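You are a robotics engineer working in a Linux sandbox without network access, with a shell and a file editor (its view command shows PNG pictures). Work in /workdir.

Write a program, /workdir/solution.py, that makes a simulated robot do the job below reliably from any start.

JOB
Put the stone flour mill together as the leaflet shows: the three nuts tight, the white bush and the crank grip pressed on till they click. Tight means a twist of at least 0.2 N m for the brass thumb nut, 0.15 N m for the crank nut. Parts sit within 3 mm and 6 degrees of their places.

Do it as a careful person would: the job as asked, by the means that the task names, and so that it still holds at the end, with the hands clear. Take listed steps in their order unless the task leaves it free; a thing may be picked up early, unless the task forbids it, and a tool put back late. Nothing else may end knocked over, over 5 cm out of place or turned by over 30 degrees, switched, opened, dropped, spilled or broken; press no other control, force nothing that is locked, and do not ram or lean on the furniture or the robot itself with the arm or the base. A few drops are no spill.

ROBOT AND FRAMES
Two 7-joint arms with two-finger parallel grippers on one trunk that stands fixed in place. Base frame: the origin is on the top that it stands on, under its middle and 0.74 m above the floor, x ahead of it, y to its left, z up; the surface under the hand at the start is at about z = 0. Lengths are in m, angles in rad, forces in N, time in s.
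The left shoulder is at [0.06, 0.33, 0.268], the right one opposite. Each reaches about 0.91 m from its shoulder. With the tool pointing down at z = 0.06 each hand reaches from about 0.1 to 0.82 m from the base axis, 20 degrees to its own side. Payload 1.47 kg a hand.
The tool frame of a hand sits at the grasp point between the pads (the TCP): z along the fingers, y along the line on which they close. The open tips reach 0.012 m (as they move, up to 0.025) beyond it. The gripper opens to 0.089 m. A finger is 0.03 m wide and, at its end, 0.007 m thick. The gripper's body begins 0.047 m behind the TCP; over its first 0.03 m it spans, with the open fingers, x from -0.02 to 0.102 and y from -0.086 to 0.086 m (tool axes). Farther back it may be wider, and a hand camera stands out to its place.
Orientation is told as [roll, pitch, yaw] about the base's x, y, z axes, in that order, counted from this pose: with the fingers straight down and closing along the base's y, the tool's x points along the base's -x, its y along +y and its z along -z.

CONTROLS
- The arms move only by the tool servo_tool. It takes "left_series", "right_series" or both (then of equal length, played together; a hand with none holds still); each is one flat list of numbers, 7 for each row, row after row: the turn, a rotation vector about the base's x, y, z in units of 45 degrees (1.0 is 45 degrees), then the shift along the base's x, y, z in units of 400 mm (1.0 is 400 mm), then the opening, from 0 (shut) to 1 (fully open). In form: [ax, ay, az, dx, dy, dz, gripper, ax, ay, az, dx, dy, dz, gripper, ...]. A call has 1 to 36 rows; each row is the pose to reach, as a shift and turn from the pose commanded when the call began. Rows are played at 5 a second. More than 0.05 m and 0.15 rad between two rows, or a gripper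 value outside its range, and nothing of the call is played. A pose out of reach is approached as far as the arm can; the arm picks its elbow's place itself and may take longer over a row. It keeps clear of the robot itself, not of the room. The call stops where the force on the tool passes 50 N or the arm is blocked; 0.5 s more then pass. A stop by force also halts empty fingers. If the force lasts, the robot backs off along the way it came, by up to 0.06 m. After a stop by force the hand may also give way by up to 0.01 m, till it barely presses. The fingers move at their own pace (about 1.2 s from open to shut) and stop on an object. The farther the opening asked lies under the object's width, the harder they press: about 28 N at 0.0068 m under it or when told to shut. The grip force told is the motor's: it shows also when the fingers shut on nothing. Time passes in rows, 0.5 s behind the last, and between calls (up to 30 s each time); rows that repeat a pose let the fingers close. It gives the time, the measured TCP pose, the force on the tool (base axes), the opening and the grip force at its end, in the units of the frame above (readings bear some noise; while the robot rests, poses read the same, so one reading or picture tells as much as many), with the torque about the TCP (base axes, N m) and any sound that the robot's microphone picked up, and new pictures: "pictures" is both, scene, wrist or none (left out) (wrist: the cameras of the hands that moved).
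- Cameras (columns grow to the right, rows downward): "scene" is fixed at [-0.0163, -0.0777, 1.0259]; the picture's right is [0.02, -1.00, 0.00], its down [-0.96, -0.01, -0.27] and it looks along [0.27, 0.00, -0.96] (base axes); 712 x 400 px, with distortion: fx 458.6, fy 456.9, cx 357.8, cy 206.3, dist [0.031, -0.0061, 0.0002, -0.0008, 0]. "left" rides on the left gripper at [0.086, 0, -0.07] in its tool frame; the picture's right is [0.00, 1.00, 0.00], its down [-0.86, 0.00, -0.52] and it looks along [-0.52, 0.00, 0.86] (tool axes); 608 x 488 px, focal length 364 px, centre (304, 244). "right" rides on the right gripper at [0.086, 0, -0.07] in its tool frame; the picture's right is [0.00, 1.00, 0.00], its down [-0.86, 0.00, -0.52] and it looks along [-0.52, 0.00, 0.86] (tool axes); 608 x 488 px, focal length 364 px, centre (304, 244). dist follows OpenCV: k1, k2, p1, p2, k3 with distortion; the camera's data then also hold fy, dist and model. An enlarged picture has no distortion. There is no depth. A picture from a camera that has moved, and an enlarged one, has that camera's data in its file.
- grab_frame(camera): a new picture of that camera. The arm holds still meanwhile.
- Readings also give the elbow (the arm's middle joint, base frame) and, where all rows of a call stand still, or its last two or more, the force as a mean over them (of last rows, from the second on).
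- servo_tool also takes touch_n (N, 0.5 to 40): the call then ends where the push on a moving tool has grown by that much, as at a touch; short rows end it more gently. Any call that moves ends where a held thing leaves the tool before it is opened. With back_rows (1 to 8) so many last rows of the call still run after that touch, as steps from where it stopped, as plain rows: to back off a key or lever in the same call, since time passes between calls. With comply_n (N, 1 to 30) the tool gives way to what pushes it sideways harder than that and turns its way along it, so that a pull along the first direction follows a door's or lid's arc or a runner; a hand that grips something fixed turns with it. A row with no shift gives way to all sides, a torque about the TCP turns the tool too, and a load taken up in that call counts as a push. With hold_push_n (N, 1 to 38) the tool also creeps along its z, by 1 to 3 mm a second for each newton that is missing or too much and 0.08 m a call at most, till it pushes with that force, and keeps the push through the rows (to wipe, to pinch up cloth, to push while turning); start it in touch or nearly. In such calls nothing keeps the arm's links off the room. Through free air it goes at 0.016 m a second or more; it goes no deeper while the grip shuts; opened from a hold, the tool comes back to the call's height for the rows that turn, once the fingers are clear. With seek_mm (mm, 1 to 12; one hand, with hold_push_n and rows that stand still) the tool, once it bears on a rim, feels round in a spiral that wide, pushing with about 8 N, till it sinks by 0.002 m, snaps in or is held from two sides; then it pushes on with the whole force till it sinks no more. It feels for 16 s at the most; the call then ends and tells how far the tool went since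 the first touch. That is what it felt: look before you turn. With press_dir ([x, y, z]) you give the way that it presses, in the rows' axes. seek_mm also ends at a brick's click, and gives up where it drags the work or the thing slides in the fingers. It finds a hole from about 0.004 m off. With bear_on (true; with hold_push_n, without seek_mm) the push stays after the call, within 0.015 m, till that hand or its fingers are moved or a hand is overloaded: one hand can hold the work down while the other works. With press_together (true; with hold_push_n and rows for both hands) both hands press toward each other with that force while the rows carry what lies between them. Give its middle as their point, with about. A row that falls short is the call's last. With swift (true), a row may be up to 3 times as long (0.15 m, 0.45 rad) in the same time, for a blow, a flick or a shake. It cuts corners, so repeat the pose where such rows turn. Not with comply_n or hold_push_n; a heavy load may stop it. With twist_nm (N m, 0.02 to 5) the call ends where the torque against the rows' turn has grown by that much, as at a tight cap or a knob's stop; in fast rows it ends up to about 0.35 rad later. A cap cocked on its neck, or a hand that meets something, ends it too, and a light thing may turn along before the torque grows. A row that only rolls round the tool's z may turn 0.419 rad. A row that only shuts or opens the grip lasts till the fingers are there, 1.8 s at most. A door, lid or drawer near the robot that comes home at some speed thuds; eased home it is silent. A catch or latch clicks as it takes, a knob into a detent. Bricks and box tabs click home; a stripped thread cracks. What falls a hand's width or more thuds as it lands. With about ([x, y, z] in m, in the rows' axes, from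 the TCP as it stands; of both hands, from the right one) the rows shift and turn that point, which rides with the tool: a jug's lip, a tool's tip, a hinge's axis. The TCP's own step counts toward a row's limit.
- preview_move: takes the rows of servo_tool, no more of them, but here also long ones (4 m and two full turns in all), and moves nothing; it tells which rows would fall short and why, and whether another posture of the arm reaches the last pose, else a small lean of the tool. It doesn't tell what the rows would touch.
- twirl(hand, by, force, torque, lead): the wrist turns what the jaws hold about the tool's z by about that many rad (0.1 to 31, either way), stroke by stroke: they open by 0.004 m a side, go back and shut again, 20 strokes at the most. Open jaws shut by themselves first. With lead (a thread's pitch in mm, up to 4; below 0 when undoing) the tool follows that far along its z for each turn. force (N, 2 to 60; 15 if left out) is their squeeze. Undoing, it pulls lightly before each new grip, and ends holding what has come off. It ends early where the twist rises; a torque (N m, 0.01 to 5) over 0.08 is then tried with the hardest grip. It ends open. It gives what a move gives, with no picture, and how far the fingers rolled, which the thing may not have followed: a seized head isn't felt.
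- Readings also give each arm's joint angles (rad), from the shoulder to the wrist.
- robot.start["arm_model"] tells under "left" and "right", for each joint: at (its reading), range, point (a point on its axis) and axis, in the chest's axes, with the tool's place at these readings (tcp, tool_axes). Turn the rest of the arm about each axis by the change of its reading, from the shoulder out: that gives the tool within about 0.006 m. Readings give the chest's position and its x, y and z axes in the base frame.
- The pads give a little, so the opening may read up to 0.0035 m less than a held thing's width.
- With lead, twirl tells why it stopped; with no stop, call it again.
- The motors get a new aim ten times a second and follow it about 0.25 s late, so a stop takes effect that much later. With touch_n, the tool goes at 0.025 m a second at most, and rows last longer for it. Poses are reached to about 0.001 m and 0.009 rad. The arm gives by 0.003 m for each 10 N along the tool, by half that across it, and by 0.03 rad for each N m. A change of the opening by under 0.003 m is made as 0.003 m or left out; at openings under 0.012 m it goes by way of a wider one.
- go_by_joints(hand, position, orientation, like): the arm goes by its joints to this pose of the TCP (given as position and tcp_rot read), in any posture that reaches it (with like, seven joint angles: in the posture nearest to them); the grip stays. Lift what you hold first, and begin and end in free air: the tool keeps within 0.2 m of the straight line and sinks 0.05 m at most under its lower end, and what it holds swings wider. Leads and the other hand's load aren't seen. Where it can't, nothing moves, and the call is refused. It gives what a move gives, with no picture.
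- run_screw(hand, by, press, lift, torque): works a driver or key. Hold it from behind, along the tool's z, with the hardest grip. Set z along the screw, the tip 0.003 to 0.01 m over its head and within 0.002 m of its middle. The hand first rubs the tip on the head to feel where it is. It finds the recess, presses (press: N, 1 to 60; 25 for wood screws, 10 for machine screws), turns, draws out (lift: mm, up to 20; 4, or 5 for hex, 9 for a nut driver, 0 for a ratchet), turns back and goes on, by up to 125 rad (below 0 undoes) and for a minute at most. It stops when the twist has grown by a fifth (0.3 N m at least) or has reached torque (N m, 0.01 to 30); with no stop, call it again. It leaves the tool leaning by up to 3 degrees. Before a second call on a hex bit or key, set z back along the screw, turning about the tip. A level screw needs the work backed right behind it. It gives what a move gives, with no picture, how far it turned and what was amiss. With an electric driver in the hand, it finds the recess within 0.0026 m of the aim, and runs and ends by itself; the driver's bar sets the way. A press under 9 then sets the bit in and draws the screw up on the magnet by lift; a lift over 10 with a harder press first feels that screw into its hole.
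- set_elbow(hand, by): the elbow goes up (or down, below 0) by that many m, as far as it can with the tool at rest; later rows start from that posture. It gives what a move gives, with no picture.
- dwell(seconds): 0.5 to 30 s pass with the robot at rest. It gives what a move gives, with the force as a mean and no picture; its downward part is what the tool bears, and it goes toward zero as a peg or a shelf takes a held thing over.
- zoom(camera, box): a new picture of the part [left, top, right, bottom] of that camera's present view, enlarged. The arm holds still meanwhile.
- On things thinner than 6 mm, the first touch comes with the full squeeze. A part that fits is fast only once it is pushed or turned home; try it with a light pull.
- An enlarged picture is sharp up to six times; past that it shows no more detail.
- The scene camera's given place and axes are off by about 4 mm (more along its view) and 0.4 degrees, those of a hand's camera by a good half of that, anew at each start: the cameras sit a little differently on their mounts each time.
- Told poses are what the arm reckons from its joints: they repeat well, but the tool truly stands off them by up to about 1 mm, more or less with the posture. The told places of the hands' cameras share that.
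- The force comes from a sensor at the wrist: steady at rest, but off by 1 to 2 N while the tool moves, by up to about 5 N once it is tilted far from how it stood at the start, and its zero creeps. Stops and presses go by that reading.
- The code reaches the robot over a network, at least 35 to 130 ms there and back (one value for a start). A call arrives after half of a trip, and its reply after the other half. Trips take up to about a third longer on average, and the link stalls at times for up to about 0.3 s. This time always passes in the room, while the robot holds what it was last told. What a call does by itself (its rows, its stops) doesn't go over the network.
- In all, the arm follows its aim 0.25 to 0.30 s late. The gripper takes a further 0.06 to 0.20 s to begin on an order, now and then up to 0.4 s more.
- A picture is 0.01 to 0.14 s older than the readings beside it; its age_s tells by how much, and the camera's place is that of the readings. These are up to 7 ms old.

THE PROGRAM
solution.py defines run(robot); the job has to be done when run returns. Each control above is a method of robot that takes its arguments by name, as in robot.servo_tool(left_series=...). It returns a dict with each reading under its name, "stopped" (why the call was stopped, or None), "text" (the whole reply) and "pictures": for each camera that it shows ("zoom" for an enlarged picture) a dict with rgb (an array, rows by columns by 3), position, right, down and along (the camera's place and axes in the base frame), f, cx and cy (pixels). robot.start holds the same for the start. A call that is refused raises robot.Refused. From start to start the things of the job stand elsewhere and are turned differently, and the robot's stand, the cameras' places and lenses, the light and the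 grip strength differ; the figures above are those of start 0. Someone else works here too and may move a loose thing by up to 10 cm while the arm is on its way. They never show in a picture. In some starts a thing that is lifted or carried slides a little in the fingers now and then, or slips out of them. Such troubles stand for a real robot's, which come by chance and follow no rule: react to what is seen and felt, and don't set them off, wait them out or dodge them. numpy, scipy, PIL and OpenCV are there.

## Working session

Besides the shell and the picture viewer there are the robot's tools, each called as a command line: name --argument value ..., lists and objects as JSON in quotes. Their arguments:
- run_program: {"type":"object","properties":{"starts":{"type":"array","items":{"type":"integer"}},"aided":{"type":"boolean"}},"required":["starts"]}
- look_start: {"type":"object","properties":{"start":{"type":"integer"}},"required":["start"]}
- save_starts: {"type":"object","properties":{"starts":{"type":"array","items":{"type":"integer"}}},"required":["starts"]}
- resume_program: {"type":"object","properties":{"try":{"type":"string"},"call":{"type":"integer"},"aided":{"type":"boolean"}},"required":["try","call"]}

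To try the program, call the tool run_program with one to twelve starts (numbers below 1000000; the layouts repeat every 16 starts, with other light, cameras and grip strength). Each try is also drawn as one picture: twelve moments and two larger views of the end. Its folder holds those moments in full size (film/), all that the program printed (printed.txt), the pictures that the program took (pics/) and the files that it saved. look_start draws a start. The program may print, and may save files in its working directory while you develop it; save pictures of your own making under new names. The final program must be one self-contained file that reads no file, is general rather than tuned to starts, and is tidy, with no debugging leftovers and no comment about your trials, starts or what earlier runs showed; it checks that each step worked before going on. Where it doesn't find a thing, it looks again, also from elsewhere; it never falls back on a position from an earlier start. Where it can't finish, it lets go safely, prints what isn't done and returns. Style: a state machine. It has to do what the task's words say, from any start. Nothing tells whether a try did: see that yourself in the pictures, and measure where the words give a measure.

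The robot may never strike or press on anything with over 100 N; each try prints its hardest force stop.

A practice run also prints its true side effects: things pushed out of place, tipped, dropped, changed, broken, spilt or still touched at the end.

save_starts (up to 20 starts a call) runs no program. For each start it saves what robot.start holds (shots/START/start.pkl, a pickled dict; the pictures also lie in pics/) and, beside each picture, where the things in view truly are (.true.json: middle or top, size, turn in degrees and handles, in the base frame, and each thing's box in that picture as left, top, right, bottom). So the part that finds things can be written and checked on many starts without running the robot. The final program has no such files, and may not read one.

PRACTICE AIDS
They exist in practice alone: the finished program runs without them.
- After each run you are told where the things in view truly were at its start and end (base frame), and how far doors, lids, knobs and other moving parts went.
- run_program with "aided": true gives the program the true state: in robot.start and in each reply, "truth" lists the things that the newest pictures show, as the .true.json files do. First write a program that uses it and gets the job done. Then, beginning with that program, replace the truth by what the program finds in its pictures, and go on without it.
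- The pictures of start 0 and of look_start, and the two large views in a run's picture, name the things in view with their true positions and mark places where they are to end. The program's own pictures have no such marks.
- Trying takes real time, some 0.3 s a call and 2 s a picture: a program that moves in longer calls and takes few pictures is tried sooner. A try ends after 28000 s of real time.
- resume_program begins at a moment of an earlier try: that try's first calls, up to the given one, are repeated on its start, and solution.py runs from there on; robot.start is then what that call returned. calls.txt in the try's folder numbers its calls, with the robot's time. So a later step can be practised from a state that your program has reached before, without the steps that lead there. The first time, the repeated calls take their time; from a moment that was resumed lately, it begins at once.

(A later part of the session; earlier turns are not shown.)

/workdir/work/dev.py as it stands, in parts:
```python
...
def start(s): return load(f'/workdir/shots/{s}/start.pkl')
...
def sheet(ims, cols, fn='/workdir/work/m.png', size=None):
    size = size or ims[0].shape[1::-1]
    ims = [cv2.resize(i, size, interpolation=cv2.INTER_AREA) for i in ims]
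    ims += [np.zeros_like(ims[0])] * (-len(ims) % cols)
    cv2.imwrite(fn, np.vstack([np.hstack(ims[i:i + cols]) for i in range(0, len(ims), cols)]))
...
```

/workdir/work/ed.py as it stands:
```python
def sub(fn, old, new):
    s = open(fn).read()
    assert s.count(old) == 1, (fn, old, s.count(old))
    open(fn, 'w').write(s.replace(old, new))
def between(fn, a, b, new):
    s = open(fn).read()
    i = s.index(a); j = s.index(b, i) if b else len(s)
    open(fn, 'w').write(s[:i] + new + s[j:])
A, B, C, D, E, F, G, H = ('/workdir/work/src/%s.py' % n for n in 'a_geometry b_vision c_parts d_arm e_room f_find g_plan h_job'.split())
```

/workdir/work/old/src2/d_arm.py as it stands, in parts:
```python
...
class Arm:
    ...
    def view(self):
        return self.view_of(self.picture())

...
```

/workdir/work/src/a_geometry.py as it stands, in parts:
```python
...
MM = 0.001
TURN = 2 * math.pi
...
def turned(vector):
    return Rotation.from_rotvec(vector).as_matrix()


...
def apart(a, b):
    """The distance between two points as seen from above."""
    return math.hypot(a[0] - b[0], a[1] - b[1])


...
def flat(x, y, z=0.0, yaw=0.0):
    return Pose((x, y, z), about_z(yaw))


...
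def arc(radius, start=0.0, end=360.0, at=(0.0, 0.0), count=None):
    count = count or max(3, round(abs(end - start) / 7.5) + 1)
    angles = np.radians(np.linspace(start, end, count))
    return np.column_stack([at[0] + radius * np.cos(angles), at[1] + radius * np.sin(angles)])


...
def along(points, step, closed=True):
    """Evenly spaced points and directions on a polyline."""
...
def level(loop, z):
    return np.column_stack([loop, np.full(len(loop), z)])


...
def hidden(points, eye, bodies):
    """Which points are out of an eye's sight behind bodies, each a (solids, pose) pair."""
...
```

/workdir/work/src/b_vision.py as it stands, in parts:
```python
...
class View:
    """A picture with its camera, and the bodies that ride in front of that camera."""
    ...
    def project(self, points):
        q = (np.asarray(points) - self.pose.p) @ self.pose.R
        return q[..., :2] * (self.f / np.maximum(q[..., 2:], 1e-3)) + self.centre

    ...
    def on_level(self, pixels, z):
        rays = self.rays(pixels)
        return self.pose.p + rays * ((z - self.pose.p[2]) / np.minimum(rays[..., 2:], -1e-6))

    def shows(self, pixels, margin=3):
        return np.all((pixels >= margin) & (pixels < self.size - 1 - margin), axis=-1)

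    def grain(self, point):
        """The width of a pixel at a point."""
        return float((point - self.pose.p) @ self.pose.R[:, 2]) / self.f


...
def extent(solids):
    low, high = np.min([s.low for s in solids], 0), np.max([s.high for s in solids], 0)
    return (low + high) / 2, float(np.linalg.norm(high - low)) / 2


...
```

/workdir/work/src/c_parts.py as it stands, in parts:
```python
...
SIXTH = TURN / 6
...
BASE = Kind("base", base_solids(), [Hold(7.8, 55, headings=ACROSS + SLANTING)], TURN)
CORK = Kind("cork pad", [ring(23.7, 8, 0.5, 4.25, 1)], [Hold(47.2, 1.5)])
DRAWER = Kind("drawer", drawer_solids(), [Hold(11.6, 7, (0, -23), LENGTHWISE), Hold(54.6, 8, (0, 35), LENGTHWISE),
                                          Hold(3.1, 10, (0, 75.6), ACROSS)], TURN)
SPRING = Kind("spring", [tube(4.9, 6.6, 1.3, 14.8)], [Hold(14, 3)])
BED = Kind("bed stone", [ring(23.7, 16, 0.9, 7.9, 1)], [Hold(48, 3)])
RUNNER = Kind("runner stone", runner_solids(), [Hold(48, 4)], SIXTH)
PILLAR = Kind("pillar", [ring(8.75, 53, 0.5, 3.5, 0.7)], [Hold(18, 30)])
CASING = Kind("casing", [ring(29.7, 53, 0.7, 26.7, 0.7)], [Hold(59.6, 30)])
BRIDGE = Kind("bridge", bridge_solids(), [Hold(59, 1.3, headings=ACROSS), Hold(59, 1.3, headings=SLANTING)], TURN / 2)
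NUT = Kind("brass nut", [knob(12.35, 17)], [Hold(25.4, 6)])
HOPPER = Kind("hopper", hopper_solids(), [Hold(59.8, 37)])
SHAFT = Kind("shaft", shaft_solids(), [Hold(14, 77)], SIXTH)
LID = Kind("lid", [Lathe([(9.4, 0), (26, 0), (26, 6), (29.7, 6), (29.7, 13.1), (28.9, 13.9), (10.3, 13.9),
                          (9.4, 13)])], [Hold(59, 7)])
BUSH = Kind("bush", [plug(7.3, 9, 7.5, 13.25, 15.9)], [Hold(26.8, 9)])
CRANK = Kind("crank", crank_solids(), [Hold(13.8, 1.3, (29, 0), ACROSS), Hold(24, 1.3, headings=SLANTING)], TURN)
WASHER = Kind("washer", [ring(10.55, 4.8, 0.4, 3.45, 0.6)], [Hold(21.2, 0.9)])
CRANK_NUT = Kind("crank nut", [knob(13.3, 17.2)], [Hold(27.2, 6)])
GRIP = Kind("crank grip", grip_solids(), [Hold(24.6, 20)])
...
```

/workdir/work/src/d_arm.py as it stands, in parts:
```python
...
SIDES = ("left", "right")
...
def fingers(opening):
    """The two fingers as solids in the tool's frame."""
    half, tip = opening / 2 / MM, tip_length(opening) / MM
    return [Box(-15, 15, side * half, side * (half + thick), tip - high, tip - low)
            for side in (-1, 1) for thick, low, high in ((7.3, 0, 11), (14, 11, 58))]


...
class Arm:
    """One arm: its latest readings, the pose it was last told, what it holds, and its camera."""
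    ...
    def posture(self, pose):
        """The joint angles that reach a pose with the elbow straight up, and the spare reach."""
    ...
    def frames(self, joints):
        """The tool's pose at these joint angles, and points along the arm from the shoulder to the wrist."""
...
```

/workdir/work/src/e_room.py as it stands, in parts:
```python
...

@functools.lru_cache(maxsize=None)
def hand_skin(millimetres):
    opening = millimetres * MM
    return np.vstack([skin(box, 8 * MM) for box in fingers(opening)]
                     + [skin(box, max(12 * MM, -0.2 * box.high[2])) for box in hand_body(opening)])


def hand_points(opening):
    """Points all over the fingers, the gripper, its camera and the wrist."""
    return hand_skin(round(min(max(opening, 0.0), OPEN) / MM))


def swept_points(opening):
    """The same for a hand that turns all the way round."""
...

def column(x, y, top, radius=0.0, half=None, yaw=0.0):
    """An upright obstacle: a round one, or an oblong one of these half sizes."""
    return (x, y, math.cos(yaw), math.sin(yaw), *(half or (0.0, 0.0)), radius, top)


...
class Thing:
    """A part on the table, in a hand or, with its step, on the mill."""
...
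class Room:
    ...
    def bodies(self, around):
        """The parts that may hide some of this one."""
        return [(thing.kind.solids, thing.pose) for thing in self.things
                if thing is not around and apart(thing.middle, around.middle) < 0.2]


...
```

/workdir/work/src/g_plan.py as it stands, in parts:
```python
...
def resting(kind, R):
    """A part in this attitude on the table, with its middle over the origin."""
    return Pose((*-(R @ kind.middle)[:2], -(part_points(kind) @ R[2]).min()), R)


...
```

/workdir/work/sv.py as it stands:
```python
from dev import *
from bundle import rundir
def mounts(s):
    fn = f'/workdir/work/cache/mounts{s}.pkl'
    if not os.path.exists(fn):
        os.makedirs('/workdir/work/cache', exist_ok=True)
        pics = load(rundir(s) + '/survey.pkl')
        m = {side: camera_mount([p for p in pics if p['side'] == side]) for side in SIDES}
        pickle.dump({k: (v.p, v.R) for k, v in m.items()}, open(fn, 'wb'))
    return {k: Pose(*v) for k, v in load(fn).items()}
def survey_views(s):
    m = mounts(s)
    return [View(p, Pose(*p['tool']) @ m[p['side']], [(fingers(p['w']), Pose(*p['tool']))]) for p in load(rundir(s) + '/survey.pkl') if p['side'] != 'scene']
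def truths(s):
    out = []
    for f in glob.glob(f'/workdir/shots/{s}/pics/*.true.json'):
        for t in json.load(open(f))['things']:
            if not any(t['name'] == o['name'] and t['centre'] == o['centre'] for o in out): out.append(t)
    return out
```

View /workdir/work/m.png

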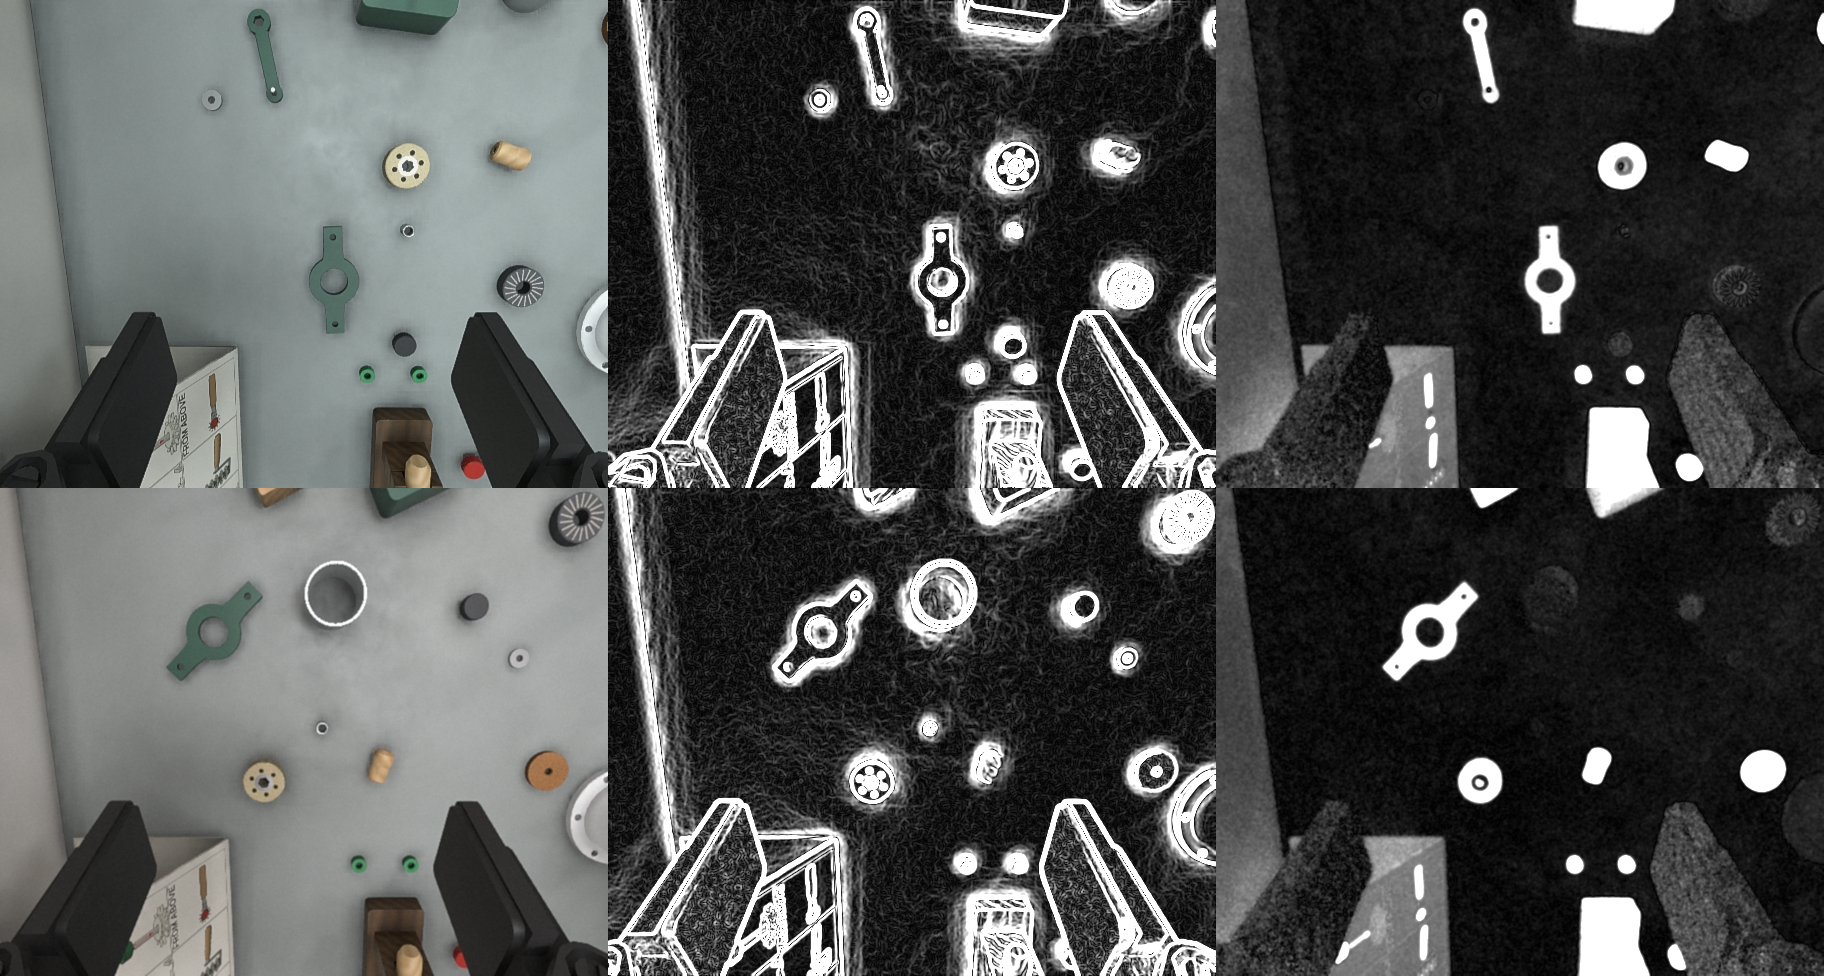

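```bash
cd /workdir/work; cat > t1.py <<'EOF'
from sv import *
import sys
def feats(view):
    tone = cv2.GaussianBlur(np.log(view.rgb.astype(np.float32) + 20), (0, 0), 0.9)
    light, hue = tone.mean(2), tone - tone.mean(2, keepdims=True)
    slope = np.hypot(*(cv2.Sobel(light, -1, *d, scale=1 / 8) for d in ((1, 0), (0, 1))))
    return tone, light, hue, slope
for s in (0, 2, 9, 13):
    vs = survey_views(s)
    for k in (0, 1):
        out = []
        for v in vs[k::2]:
            tone, light, hue, slope = feats(v)
            calm = (slope < 0.02) & (light > 4.2) & (np.abs(hue).max(2) < 0.12)
            n, lab, st, _ = cv2.connectedComponentsWithStats(calm.astype(np.uint8), connectivity=4)
            big = lab == 1 + st[1:, 4].argmax()
            h = np.median(hue[big], 0) * 1000
            out.append('%3d%% L%.2f (%4.0f %4.0f)' % (big.mean() * 100, np.median(light[big]), h[0], h[2]))
        print(s, k, ' | '.join(out))
EOF
python3 t1.py
```

```text
0 0  49% L5.00 (  32  -62) |  60% L5.05 (  30  -59) |  60% L5.03 (  32  -61) |  62% L5.12 (  31  -59) |  59% L5.13 (  32  -60) |  63% L5.09 (  32  -61)
0 1  39% L5.08 (  24  -55) |  19% L5.12 (  22  -51) |  28% L5.16 (  22  -49) |  51% L5.12 (  22  -50) |  41% L5.19 (  22  -49) |  53% L5.17 (  22  -50)
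2 0  42% L4.89 (  -5  -15) |  58% L4.98 (  -6  -14) |  56% L4.86 (  -5  -15) |  61% L4.97 (  -6  -13) |  58% L4.90 (  -5  -14) |  63% L4.90 (  -6  -14)
2 1  41% L5.01 (  -6  -13) |  11% L4.96 (  -7  -13) |  29% L5.06 (  -7  -12) |  42% L5.14 (  -7  -12) |  41% L5.03 (  -6  -12) |  53% L4.95 (  -7  -12)
9 0  48% L5.08 (  -1  -16) |  53% L4.98 (  -2  -15) |  54% L5.04 (  -2  -15) |  59% L5.07 (  -3  -14) |  63% L5.02 (  -2  -15) |  68% L5.07 (  -3  -14)
9 1  42% L5.03 (   5  -20) |   3% L5.48 (  28  -35) |  17% L5.10 (   8  -23) |  28% L5.14 (   6  -20) |  36% L5.21 (   6  -20) |  52% L5.13 (   4  -19)
13 0  42% L5.00 ( -33   10) |  55% L5.02 ( -34   13) |  51% L5.06 ( -34   12) |  69% L5.07 ( -34   12) |  57% L5.06 ( -34   12) |  63% L5.03 ( -34   12)
13 1  31% L5.02 (  68  -71) |   2% L5.22 ( 103 -102) |  18% L5.03 (  68  -71) |  39% L5.11 (  69  -72) |  32% L5.15 (  68  -70) |  45% L5.10 (  68  -71)
```

```bash
cd /workdir/work; cat > src/f_find.py <<'EOF'


# ---------------------------------------------------------------- finding things on the table

def tones(view):
    """A picture's lightness and hue on a log scale, and where it is even."""
    tone = cv2.GaussianBlur(np.log(view.rgb.astype(np.float32) + 20), (0, 0), 0.9)
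    light = tone.mean(axis=2)
    slope = np.hypot(*(cv2.Sobel(light, -1, *d, scale=1 / 8) for d in ((1, 0), (0, 1))))
    return light, tone - light[..., None], slope < 0.03


def patches(mask):
    """The connected patches of a mask, as labels and the size of each."""
    _, labels, stats, _ = cv2.connectedComponentsWithStats(mask.astype(np.uint8), connectivity=4)
    return labels, stats[:, cv2.CC_STAT_AREA] * (np.arange(len(stats)) > 0)


def table_grey(views):
    """The table's lightness and hue as one camera shows them: those of the largest even, grey patch."""
    greys = []
    for light, hue, even in map(tones, views):
        labels, sizes = patches(even & (light > 4.2) & (np.abs(hue).max(axis=2) < 0.16))
        patch = labels == sizes.argmax()
        greys.append([np.median(light[patch]), *np.median(hue[patch], axis=0)])
    return np.median(greys, axis=0)


class Shot:
    """A wide view of the table: where it shows bare table, and all colours as they differ from the table's."""

    def __init__(self, view, grey):
        light, hue, even = tones(view)
        light, hue = light - grey[0], hue - grey[1:].astype(np.float32)
        labels, sizes = patches(even & (np.linalg.norm(hue, axis=2) < 0.025) & (light > -0.7) & (light < 0.35))
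        self.view = view
        self.bare = (sizes * (view.pose.p[2] / view.f) ** 2 > 0.004)[labels]
        light -= np.median(light[self.bare]) if self.bare.any() else 0.0
        self.colours = np.dstack([light, hue[..., 0], hue[..., 2]])
EOF
cat >> sv.py <<'EOF'
def survey_shots(s):
    vs = survey_views(s)
    greys = [table_grey(vs[k::2]) for k in (0, 1)]
    return [Shot(v, greys[i % 2]) for i, v in enumerate(vs)]
EOF
cat > t1.py <<'EOF'
from sv import *
import sys
ims = []
for s in map(int, sys.argv[1].split(',')):
    for sh in survey_shots(s):
        im = sh.view.rgb[:, :, ::-1].copy()
        im[sh.bare] = im[sh.bare] * (1, 0.6, 0.3)
        ims.append(im)
sheet(ims, 6, size=(320, 257))
EOF
python3 t1.py 9,13
```

```text
(no output)
```

View /workdir/work/m.png

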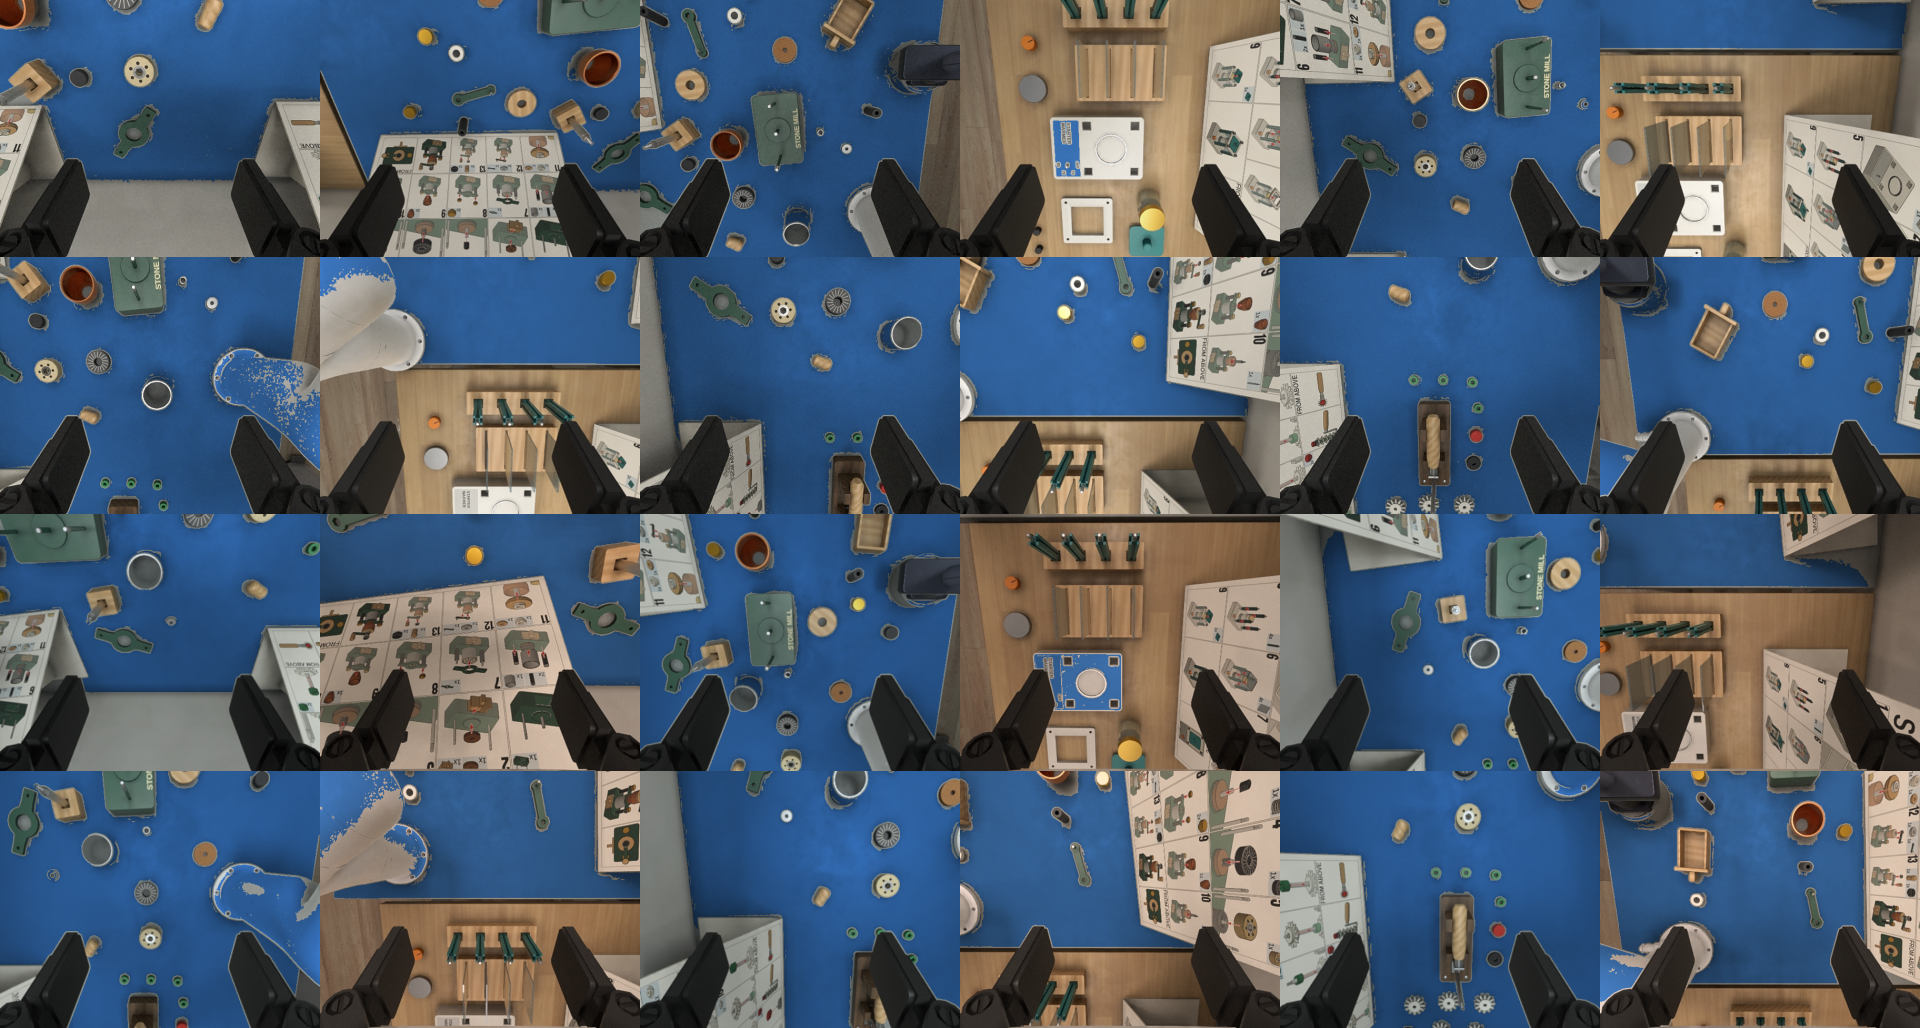

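```bash
cd /workdir/work; python3 - <<'EOF'
from ed import *
between(F, 'class Shot:', None, '''class Shot:
    """A wide view of the table: where it shows bare table, and all colours as they differ from the table's.
    The robot's own links, given as points, are never taken for table."""

    def __init__(self, view, grey, links=()):
        light, hue, even = tones(view)
        light, hue = light - grey[0], hue - grey[1:].astype(np.float32)
        plain = (even & (np.linalg.norm(hue, axis=2) < 0.025) & (light > -0.7) & (light < 0.35)).astype(np.uint8)
        for point in links:
            if view.grain(point) > 0.05 / view.f:
                cv2.circle(plain, np.round(view.project(point)).astype(int).tolist(), int(0.07 / view.grain(point)), 0, -1)
        labels, sizes = patches(plain)
        self.view = view
        self.bare = (sizes * (view.pose.p[2] / view.f) ** 2 > 0.004)[labels].astype(np.uint8)
        light -= np.median(light[self.bare > 0]) if self.bare.any() else 0.0
        self.colours = np.dstack([light, hue[..., 0], hue[..., 2]]).astype(np.float16)

    def colour_of(self, thing):
        pixels = self.view.project(thing.corners)
        low, high = np.maximum(pixels.min(0), 0), np.minimum(pixels.max(0), self.view.size - 1)
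        grid = np.stack(np.meshgrid(*np.linspace(low, high, 22).T), -1).reshape(-1, 2)
        on_it = hidden(self.view.on_level(grid, -MM), self.view.pose.p, [(thing.kind.solids, thing.pose)])
        columns, rows = np.round(grid[on_it] if on_it.any() else grid).astype(int).T
        return np.median(self.colours[rows, columns].astype(float), axis=0)

    def takes_in(self, thing):
        """Tells whether all of a part is in the picture, clear of the fingers."""
        corners, view = thing.corners, self.view
        return view.shows(view.project(corners), -4).all() and hidden(corners, view.pose.p, view.bodies).sum() < 2

    def forget(self, thing):
        """Counts a part, with the shadow round it, as bare table."""
        for outline in outlines(thing.kind, thing.pose, self.view.project):
            cv2.fillPoly(self.bare, [outline], 1)
            cv2.polylines(self.bare, [outline], True, 1, max(1, int(0.018 / self.view.grain(thing.pose.p))))


def outlines(kind, pose, project):
    """Polygons that together cover a part in a picture or on a map."""
    for solid in kind.solids:
        if not isinstance(solid, Wire):
            pixels = np.round(project(pose(solid_points(solid)))).astype(np.int32)
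            is_plate = isinstance(solid, Prism) and solid.high[2] < 0.01 and abs(pose.R[2, 2]) > 0.9
            yield from np.split(pixels, 2) if is_plate else [cv2.convexHull(pixels)]


class Chart:
    """A grid over the table; rows run along y and columns along x."""

    def __init__(self, cell, low=(-0.04, -0.84), high=(0.84, 0.84)):
        self.cell, self.low = cell, np.array(low[:2])
        self.size = np.round((np.array(high[:2]) - self.low) / cell).astype(int).tolist()

    def place(self, columns, rows):
        return self.low[0] + self.cell * columns, self.low[1] + self.cell * rows

    def empty(self, shots, z):
        """Where, at this height, some picture sees through to bare table."""
        corners = np.array([(0, 0), (1, 0), (1, 1), (0, 1)], np.float32)
        empty = np.zeros(self.size[::-1], np.uint8)
        for shot in shots:
            view = shot.view
            if view.pose.p[2] > z + 0.02:
                pixels = (view.size * (0.3 + 0.4 * corners)).astype(np.float32)
                cells = (view.on_level(pixels, z)[:, :2] - self.low) / self.cell
                warp = cv2.getPerspectiveTransform(pixels, cells.astype(np.float32))
                empty |= cv2.warpPerspective(shot.bare, warp, self.size, flags=cv2.INTER_NEAREST)
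        return empty


def rests(kind, fallen):
    """How a part may lie on the table: as it is laid out or, if it has fallen, any way."""
    if kind is SHAFT and not fallen:
        return [flat(0, 0, 5 * MM)]
    attitudes = [np.eye(3)]
    if kind is GRIP or (fallen and kind.height > 0.3 * (kind.high - kind.low)[1]):
        attitudes.append(turned((0.0, math.pi / 2 - 0.048 * (kind is GRIP), 0.0)))
    if fallen:
        attitudes.append(turned((0.0, math.pi, 0.0)))
    return [resting(kind, R) for R in attitudes]


def turn_period(thing):
    """The turn about the vertical after which a part looks the same; none if it always does."""
    return thing.kind.period if abs(thing.pose.R[2, 2]) > 0.9 else TURN


def candidates(kind, rest, shots, chart, count):
    """The places where an island in the bare table has about the outline of this part."""
    period = turn_period(Thing(kind, rest))
    filled = 1 - chart.empty(shots, rest(part_points(kind))[:, 2].mean()).astype(np.float32)
    half = int((extent(kind.solids)[1] + 0.016) / chart.cell)
    yaws = np.arange(0, period - 0.01, TURN / 24) if period > SIXTH else [0.0]
    scores = []
    for yaw in yaws:
        shape = np.zeros((2 * half + 1,) * 2, np.uint8)
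        for outline in outlines(kind, flat(0, 0, 0, yaw) @ rest, lambda points: points[:, :2] / chart.cell + half):
            cv2.fillPoly(shape, [outline], 1)
        outside = cv2.distanceTransform(1 - shape, cv2.DIST_L2, 3) * chart.cell
        core, rim = outside <= 2.5 * MM, (outside > 6 * MM) & (outside < 14 * MM)
        scores.append(cv2.filter2D(filled, -1, (core / core.sum() - rim / rim.sum()).astype(np.float32)))
    which, score = np.argmax(scores, axis=0), np.max(scores, axis=0)
    for _ in range(count):
        _, peak, _, (column, row) = cv2.minMaxLoc(score)
        if peak < 0.3:
            break
        cv2.circle(score, (column, row), int(0.016 / chart.cell), 0.0, -1)
        yield peak, flat(*chart.place(column, row), 0, yaws[which[row, column]]) @ rest
''')
between(E, '@functools.lru_cache(maxsize=None)\ndef part_points', 'def column(', '''@functools.lru_cache(maxsize=None)
def solid_points(solid):
    if isinstance(solid, Lathe):
        return np.vstack([solid.at + level(arc(r, count=17), z) for r, z in solid.profile])
    return np.vstack([along(level(solid.loops[0], z), 6 * MM)[0] for z in (solid.low[2], solid.high[2])])


@functools.lru_cache(maxsize=None)
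def part_points(kind):
    return np.vstack([solid_points(solid) for solid in kind.solids if not isinstance(solid, Wire)])


''')
sub(B, '''    def grain(self, point):''', '''    def cut(self, points, margin):
        """The part of the picture round some points."""
        pixels, pad = self.project(points), margin / abs(self.grain(np.mean(points, axis=0)))
        low = np.clip(pixels.min(0) - pad, 0, self.size - 16).astype(int)
        high = np.clip(pixels.max(0) + pad, low + 16, self.size).astype(int)
        cx, cy = self.centre + 0.5 - low
        return View({"rgb": self.rgb[low[1]:high[1], low[0]:high[0]], "f": self.f, "cx": cx, "cy": cy},
                    self.pose, self.bodies)

    def grain(self, point):''')
EOF
cat >> sv.py <<'EOF'
class FakeRobot:
    def __init__(self, s): self.start = start(s)
NAMES = {'mill base': BASE, 'flour drawer': DRAWER, 'cork pad': CORK, 'bed stone': BED, 'stone spring': SPRING, 'runner stone': RUNNER, 'stone casing': CASING, 'mill pillar': PILLAR, 'mill bridge': BRIDGE,
         'grain hopper': HOPPER, 'hopper lid': LID, 'drive shaft': SHAFT, 'mill crank': CRANK, 'crank washer': WASHER, 'brass thumb nut': NUT, 'shaft bush': BUSH, 'crank nut': CRANK_NUT, 'crank grip': GRIP}
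def survey_shots(s):
    vs = survey_views(s); rb = FakeRobot(s); arms = [Arm(rb, side) for side in SIDES]
    greys = [table_grey(vs[k::2]) for k in (0, 1)]
    out = []
    for i, v in enumerate(vs):
        links = [np.linspace(a.shoulder * (1, 1, 0), a.shoulder, 9) for a in arms]
        a = arms[i % 2]; links.append(a.frames(a.posture(v.bodies[0][1])[0])[1][:5])
        out.append(Shot(v, greys[i % 2], np.vstack(links)))
    return out
EOF
cat > t2.py <<'EOF'
from sv import *
import sys
for s in map(int, sys.argv[1].split(',')):
    shots = survey_shots(s); T = truths(s); chart = Chart(2 * MM)
    t0 = time.time(); line_ = []
    for name, kind in NAMES.items():
        c = [(p, pose) for rest in rests(kind, False) for p, pose in candidates(kind, rest, shots, chart, 40)]
        c.sort(key=lambda x: -x[0])
        for t in T:
            if t['name'] == name:
                d = [apart(pose(kind.middle), t['centre']) for p, pose in c]; i = int(np.argmin(d))
                line_.append('%s #%d/%d %.2f d%.0f' % (kind.name, i, len(c), c[i][0], d[i] / MM))
    print(s, '%.1fs' % (time.time() - t0), '; '.join(line_))
cv2.imwrite('m.png', np.hstack([255 * chart.empty(shots, z) for z in (0.004, 0.026, 0.07)]))
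EOF
python3 t2.py 0,7,9,13
```

```text
0 2.7s base #0/40 0.85 d1; drawer #0/40 0.91 d1; cork pad #2/40 0.97 d1; bed stone #1/40 0.99 d1; spring #5/40 0.93 d1; runner stone #0/40 1.00 d2; casing #5/40 0.63 d5; pillar #2/40 0.97 d3; pillar #1/40 0.97 d1; bridge #0/40 0.94 d1; hopper #0/40 0.90 d4; lid #0/40 0.98 d1; shaft #1/40 0.90 d3; crank #0/40 0.87 d1; washer #15/40 0.77 d144; brass nut #0/40 0.99 d1
7 2.6s base #0/40 0.86 d5; drawer #0/40 0.89 d5; cork pad #4/40 0.95 d2; bed stone #0/40 0.97 d4; spring #8/40 0.75 d4; runner stone #2/40 0.97 d4; casing #1/40 0.76 d2; pillar #1/40 0.97 d1; pillar #0/40 0.97 d0; bridge #0/40 0.93 d4; hopper #0/40 0.86 d1; lid #0/40 0.97 d1; shaft #5/40 0.68 d1; crank #0/40 0.72 d5; washer #14/40 0.73 d71; brass nut #2/40 0.99 d1
9 2.7s base #0/40 0.84 d1; drawer #0/40 0.93 d3; cork pad #2/40 0.96 d1; bed stone #0/40 1.00 d1; spring #5/40 0.89 d0; runner stone #1/40 0.98 d1; casing #5/40 0.59 d8; pillar #0/40 0.91 d0; pillar #3/40 0.78 d5; bridge #0/40 0.93 d1; hopper #0/40 0.93 d1; lid #0/40 0.96 d2; shaft #1/40 0.86 d6; crank #0/40 0.87 d3; washer #5/40 0.89 d101; brass nut #2/40 0.97 d1
13 2.7s base #0/40 0.85 d3; drawer #0/40 0.80 d2; bed stone #0/40 0.99 d0; spring #5/40 0.88 d2; runner stone #1/40 0.98 d1; casing #3/40 0.69 d3; pillar #1/40 0.95 d1; pillar #0/40 0.95 d2; bridge #0/40 0.95 d0; hopper #1/40 0.94 d5; lid #0/40 0.98 d1; shaft #4/40 0.76 d1; crank #0/40 0.77 d1; washer #14/40 0.76 d85; brass nut #1/40 0.98 d1; brass nut #0/40 0.98 d0
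```

View /workdir/work/m.png

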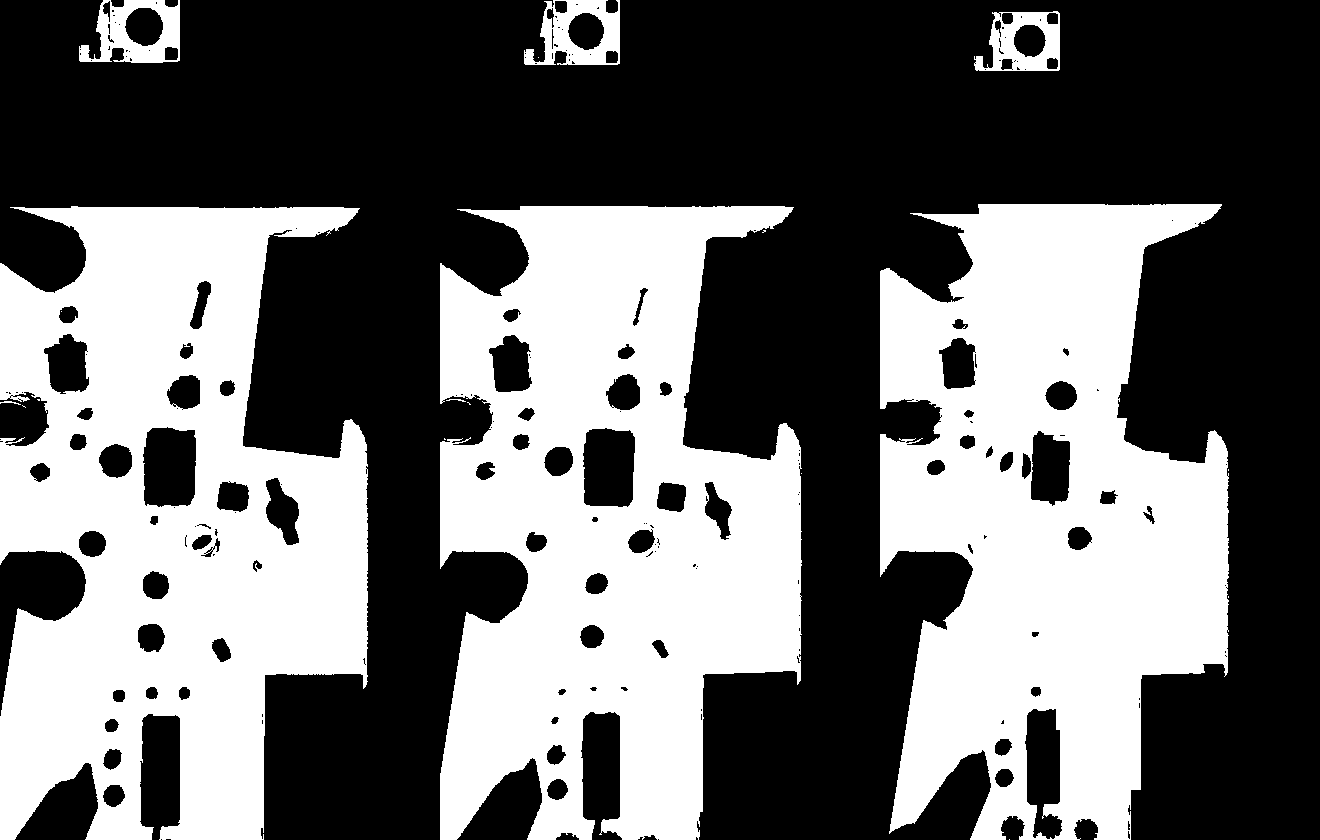

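```bash
cd /workdir/work; python3 - <<'EOF'
from ed import *
sub(F, '''        labels, sizes = patches(plain)
        self.view = view
        self.bare = (sizes * (view.pose.p[2] / view.f) ** 2 > 0.004)[labels].astype(np.uint8)
''', '''        grain = view.pose.p[2] / view.f
        gap = cv2.getStructuringElement(cv2.MORPH_ELLIPSE, (1 + 2 * round(5 * MM / grain),) * 2)
        labels, sizes = patches(cv2.morphologyEx(plain, cv2.MORPH_OPEN, gap))
        self.view, self.bare = view, (sizes * grain ** 2 > 0.004)[labels].astype(np.uint8)
''')
sub(F, 'slope < 0.03', 'slope < float(os.environ.get("SL", 0.03))')
EOF
sed -i "s/if t\['name'\] == name:/if t['name'] == name and kind in (WASHER, CASING, SPRING, SHAFT, BUSH, PILLAR):/; s/for name, kind in NAMES.items():/for name, kind in [(n, k) for n, k in NAMES.items() if k in (WASHER, CASING, SPRING, SHAFT, BUSH, PILLAR)]:/" t2.py
SL=0.03 python3 t2.py 0,1,2,3,4,5,6,7,8,9,10,11,12,13,14,15 > a.txt & SL=0.022 python3 t2.py 0,1,2,3,4,5,6,7,8,9,10,11,12,13,14,15 > b.txt; wait; cat a.txt b.txt | sed 's/\/40//g'
```

```text
0 0.2s spring #5 0.95 d1; casing #3 0.72 d10; pillar #1 0.97 d3; pillar #0 0.97 d1; shaft #1 0.91 d6; washer #19 0.70 d1
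1 0.2s spring #5 0.91 d3; casing #1 0.70 d4; pillar #2 0.93 d1; pillar #11 0.66 d1; shaft #0 0.91 d1; washer #19 0.62 d3; bush #4 0.89 d1
2 0.2s casing #3 0.68 d8; pillar #1 0.97 d2; pillar #2 0.96 d0; shaft #5 0.83 d2; washer #9 0.87 d2
3 0.2s spring #5 0.95 d2; casing #1 0.89 d6; pillar #1 0.96 d2; pillar #0 0.98 d1; shaft #4 0.78 d1; bush #3 0.93 d0
4 0.2s spring #2 0.98 d1; casing #0 0.97 d1; pillar #1 0.97 d1; pillar #0 1.00 d0; shaft #0 0.87 d1; washer #4 0.95 d0
5 0.2s spring #4 0.98 d4; casing #37 0.44 d8; pillar #0 0.94 d1; pillar #1 0.93 d4; shaft #4 0.76 d2; washer #19 0.69 d4
6 0.2s spring #4 0.95 d1; casing #1 0.86 d1; pillar #0 0.96 d4; pillar #2 0.95 d1; shaft #3 0.78 d1; washer #26 0.55 d6
7 0.2s spring #7 0.84 d4; casing #1 0.80 d2; pillar #0 0.98 d1; pillar #1 0.97 d0; shaft #5 0.68 d1; washer #26 0.56 d8
8 0.2s spring #0 1.00 d1; casing #1 0.86 d5; pillar #0 0.96 d1; pillar #1 0.91 d0; shaft #1 0.86 d1; washer #11 0.78 d2
9 0.2s spring #4 0.93 d0; casing #1 0.94 d1; pillar #0 0.86 d0; pillar #3 0.78 d5; shaft #1 0.86 d6; washer #17 0.68 d3
10 0.2s spring #3 0.95 d1; casing #2 0.69 d7; pillar #2 0.96 d1; pillar #1 0.96 d0; shaft #7 0.68 d4; washer #23 0.57 d5; bush #2 0.94 d0
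11 0.2s spring #5 0.86 d2; casing #1 0.84 d4; pillar #1 0.95 d1; pillar #0 0.99 d1; shaft #0 0.86 d1; washer #24 0.56 d5
12 0.2s spring #5 0.96 d2; casing #1 0.84 d6; pillar #3 0.92 d1; pillar #1 0.96 d1; shaft #3 0.80 d2; washer #11 0.82 d1
13 0.2s spring #4 0.93 d2; casing #2 0.94 d2; pillar #1 0.95 d1; pillar #0 0.95 d2; shaft #4 0.80 d1; washer #18 0.64 d3
14 0.2s spring #7 0.84 d0; casing #1 0.78 d9; pillar #0 1.00 d1; pillar #2 0.96 d1; shaft #1 0.82 d1; washer #11 0.77 d2; bush #4 0.90 d1
15 0.2s casing #2 0.82 d2; pillar #0 0.99 d1; pillar #2 0.96 d1; shaft #0 0.90 d1; washer #10 0.81 d1
0 0.2s spring #2 0.96 d2; casing #3 0.79 d8; pillar #3 0.94 d2; pillar #1 0.96 d1; shaft #1 0.88 d4; washer #8 0.93 d1
1 0.2s spring #3 0.96 d0; casing #1 0.96 d1; pillar #1 0.95 d1; pillar #11 0.63 d1; shaft #0 0.92 d1; washer #13 0.74 d1; bush #2 0.96 d2
2 0.2s casing #0 0.97 d0; pillar #9 0.65 d2; pillar #5 0.74 d6; shaft #5 0.82 d1; washer #2 0.95 d1
3 0.2s spring #0 1.00 d2; casing #0 0.96 d2; pillar #3 0.95 d0; pillar #1 0.99 d1; shaft #2 0.78 d1; bush #2 0.97 d0
4 0.2s spring #0 1.00 d1; casing #0 0.98 d1; pillar #1 0.98 d1; pillar #0 1.00 d0; shaft #1 0.88 d1; washer #0 1.00 d0
5 0.2s spring #2 0.99 d4; casing #22 0.48 d6; pillar #0 0.95 d4; pillar #4 0.83 d5; shaft #5 0.75 d2; washer #19 0.74 d2
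6 0.2s spring #0 1.00 d1; casing #1 0.93 d1; pillar #2 0.96 d1; pillar #1 0.96 d2; shaft #2 0.81 d2; washer #14 0.73 d1
7 0.2s spring #5 0.88 d4; casing #0 0.96 d1; pillar #1 0.98 d1; pillar #0 0.99 d0; shaft #5 0.65 d1; washer #9 0.85 d6
8 0.2s spring #0 1.00 d1; casing #0 0.95 d1; pillar #0 0.96 d1; pillar #1 0.90 d0; shaft #1 0.88 d2; washer #9 0.90 d2
9 0.2s spring #0 1.00 d2; casing #1 0.93 d1; pillar #7 0.67 d2; pillar #2 0.76 d5; shaft #2 0.85 d6; washer #8 0.84 d3
10 0.2s spring #0 1.00 d1; casing #0 0.97 d1; pillar #1 0.97 d1; pillar #3 0.95 d0; shaft #7 0.66 d4; washer #14 0.69 d3; bush #1 0.98 d2
11 0.2s spring #2 0.98 d1; casing #1 0.96 d1; pillar #2 0.88 d1; pillar #0 0.98 d1; shaft #1 0.84 d1; washer #12 0.74 d2
12 0.2s spring #1 1.00 d2; casing #1 0.96 d2; pillar #5 0.89 d3; pillar #1 0.96 d1; shaft #5 0.75 d2; washer #9 0.88 d1
13 0.2s spring #1 0.97 d2; casing #1 0.96 d2; pillar #0 0.94 d1; pillar #1 0.93 d0; shaft #3 0.79 d1; washer #10 0.78 d3
14 0.2s spring #5 0.91 d0; casing #1 0.87 d6; pillar #0 1.00 d1; pillar #2 0.97 d1; shaft #1 0.83 d1; washer #8 0.84 d2; bush #5 0.94 d1
15 0.2s casing #1 0.98 d1; pillar #0 0.98 d1; pillar #2 0.97 d1; shaft #0 0.92 d1; washer #9 0.88 d1
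```

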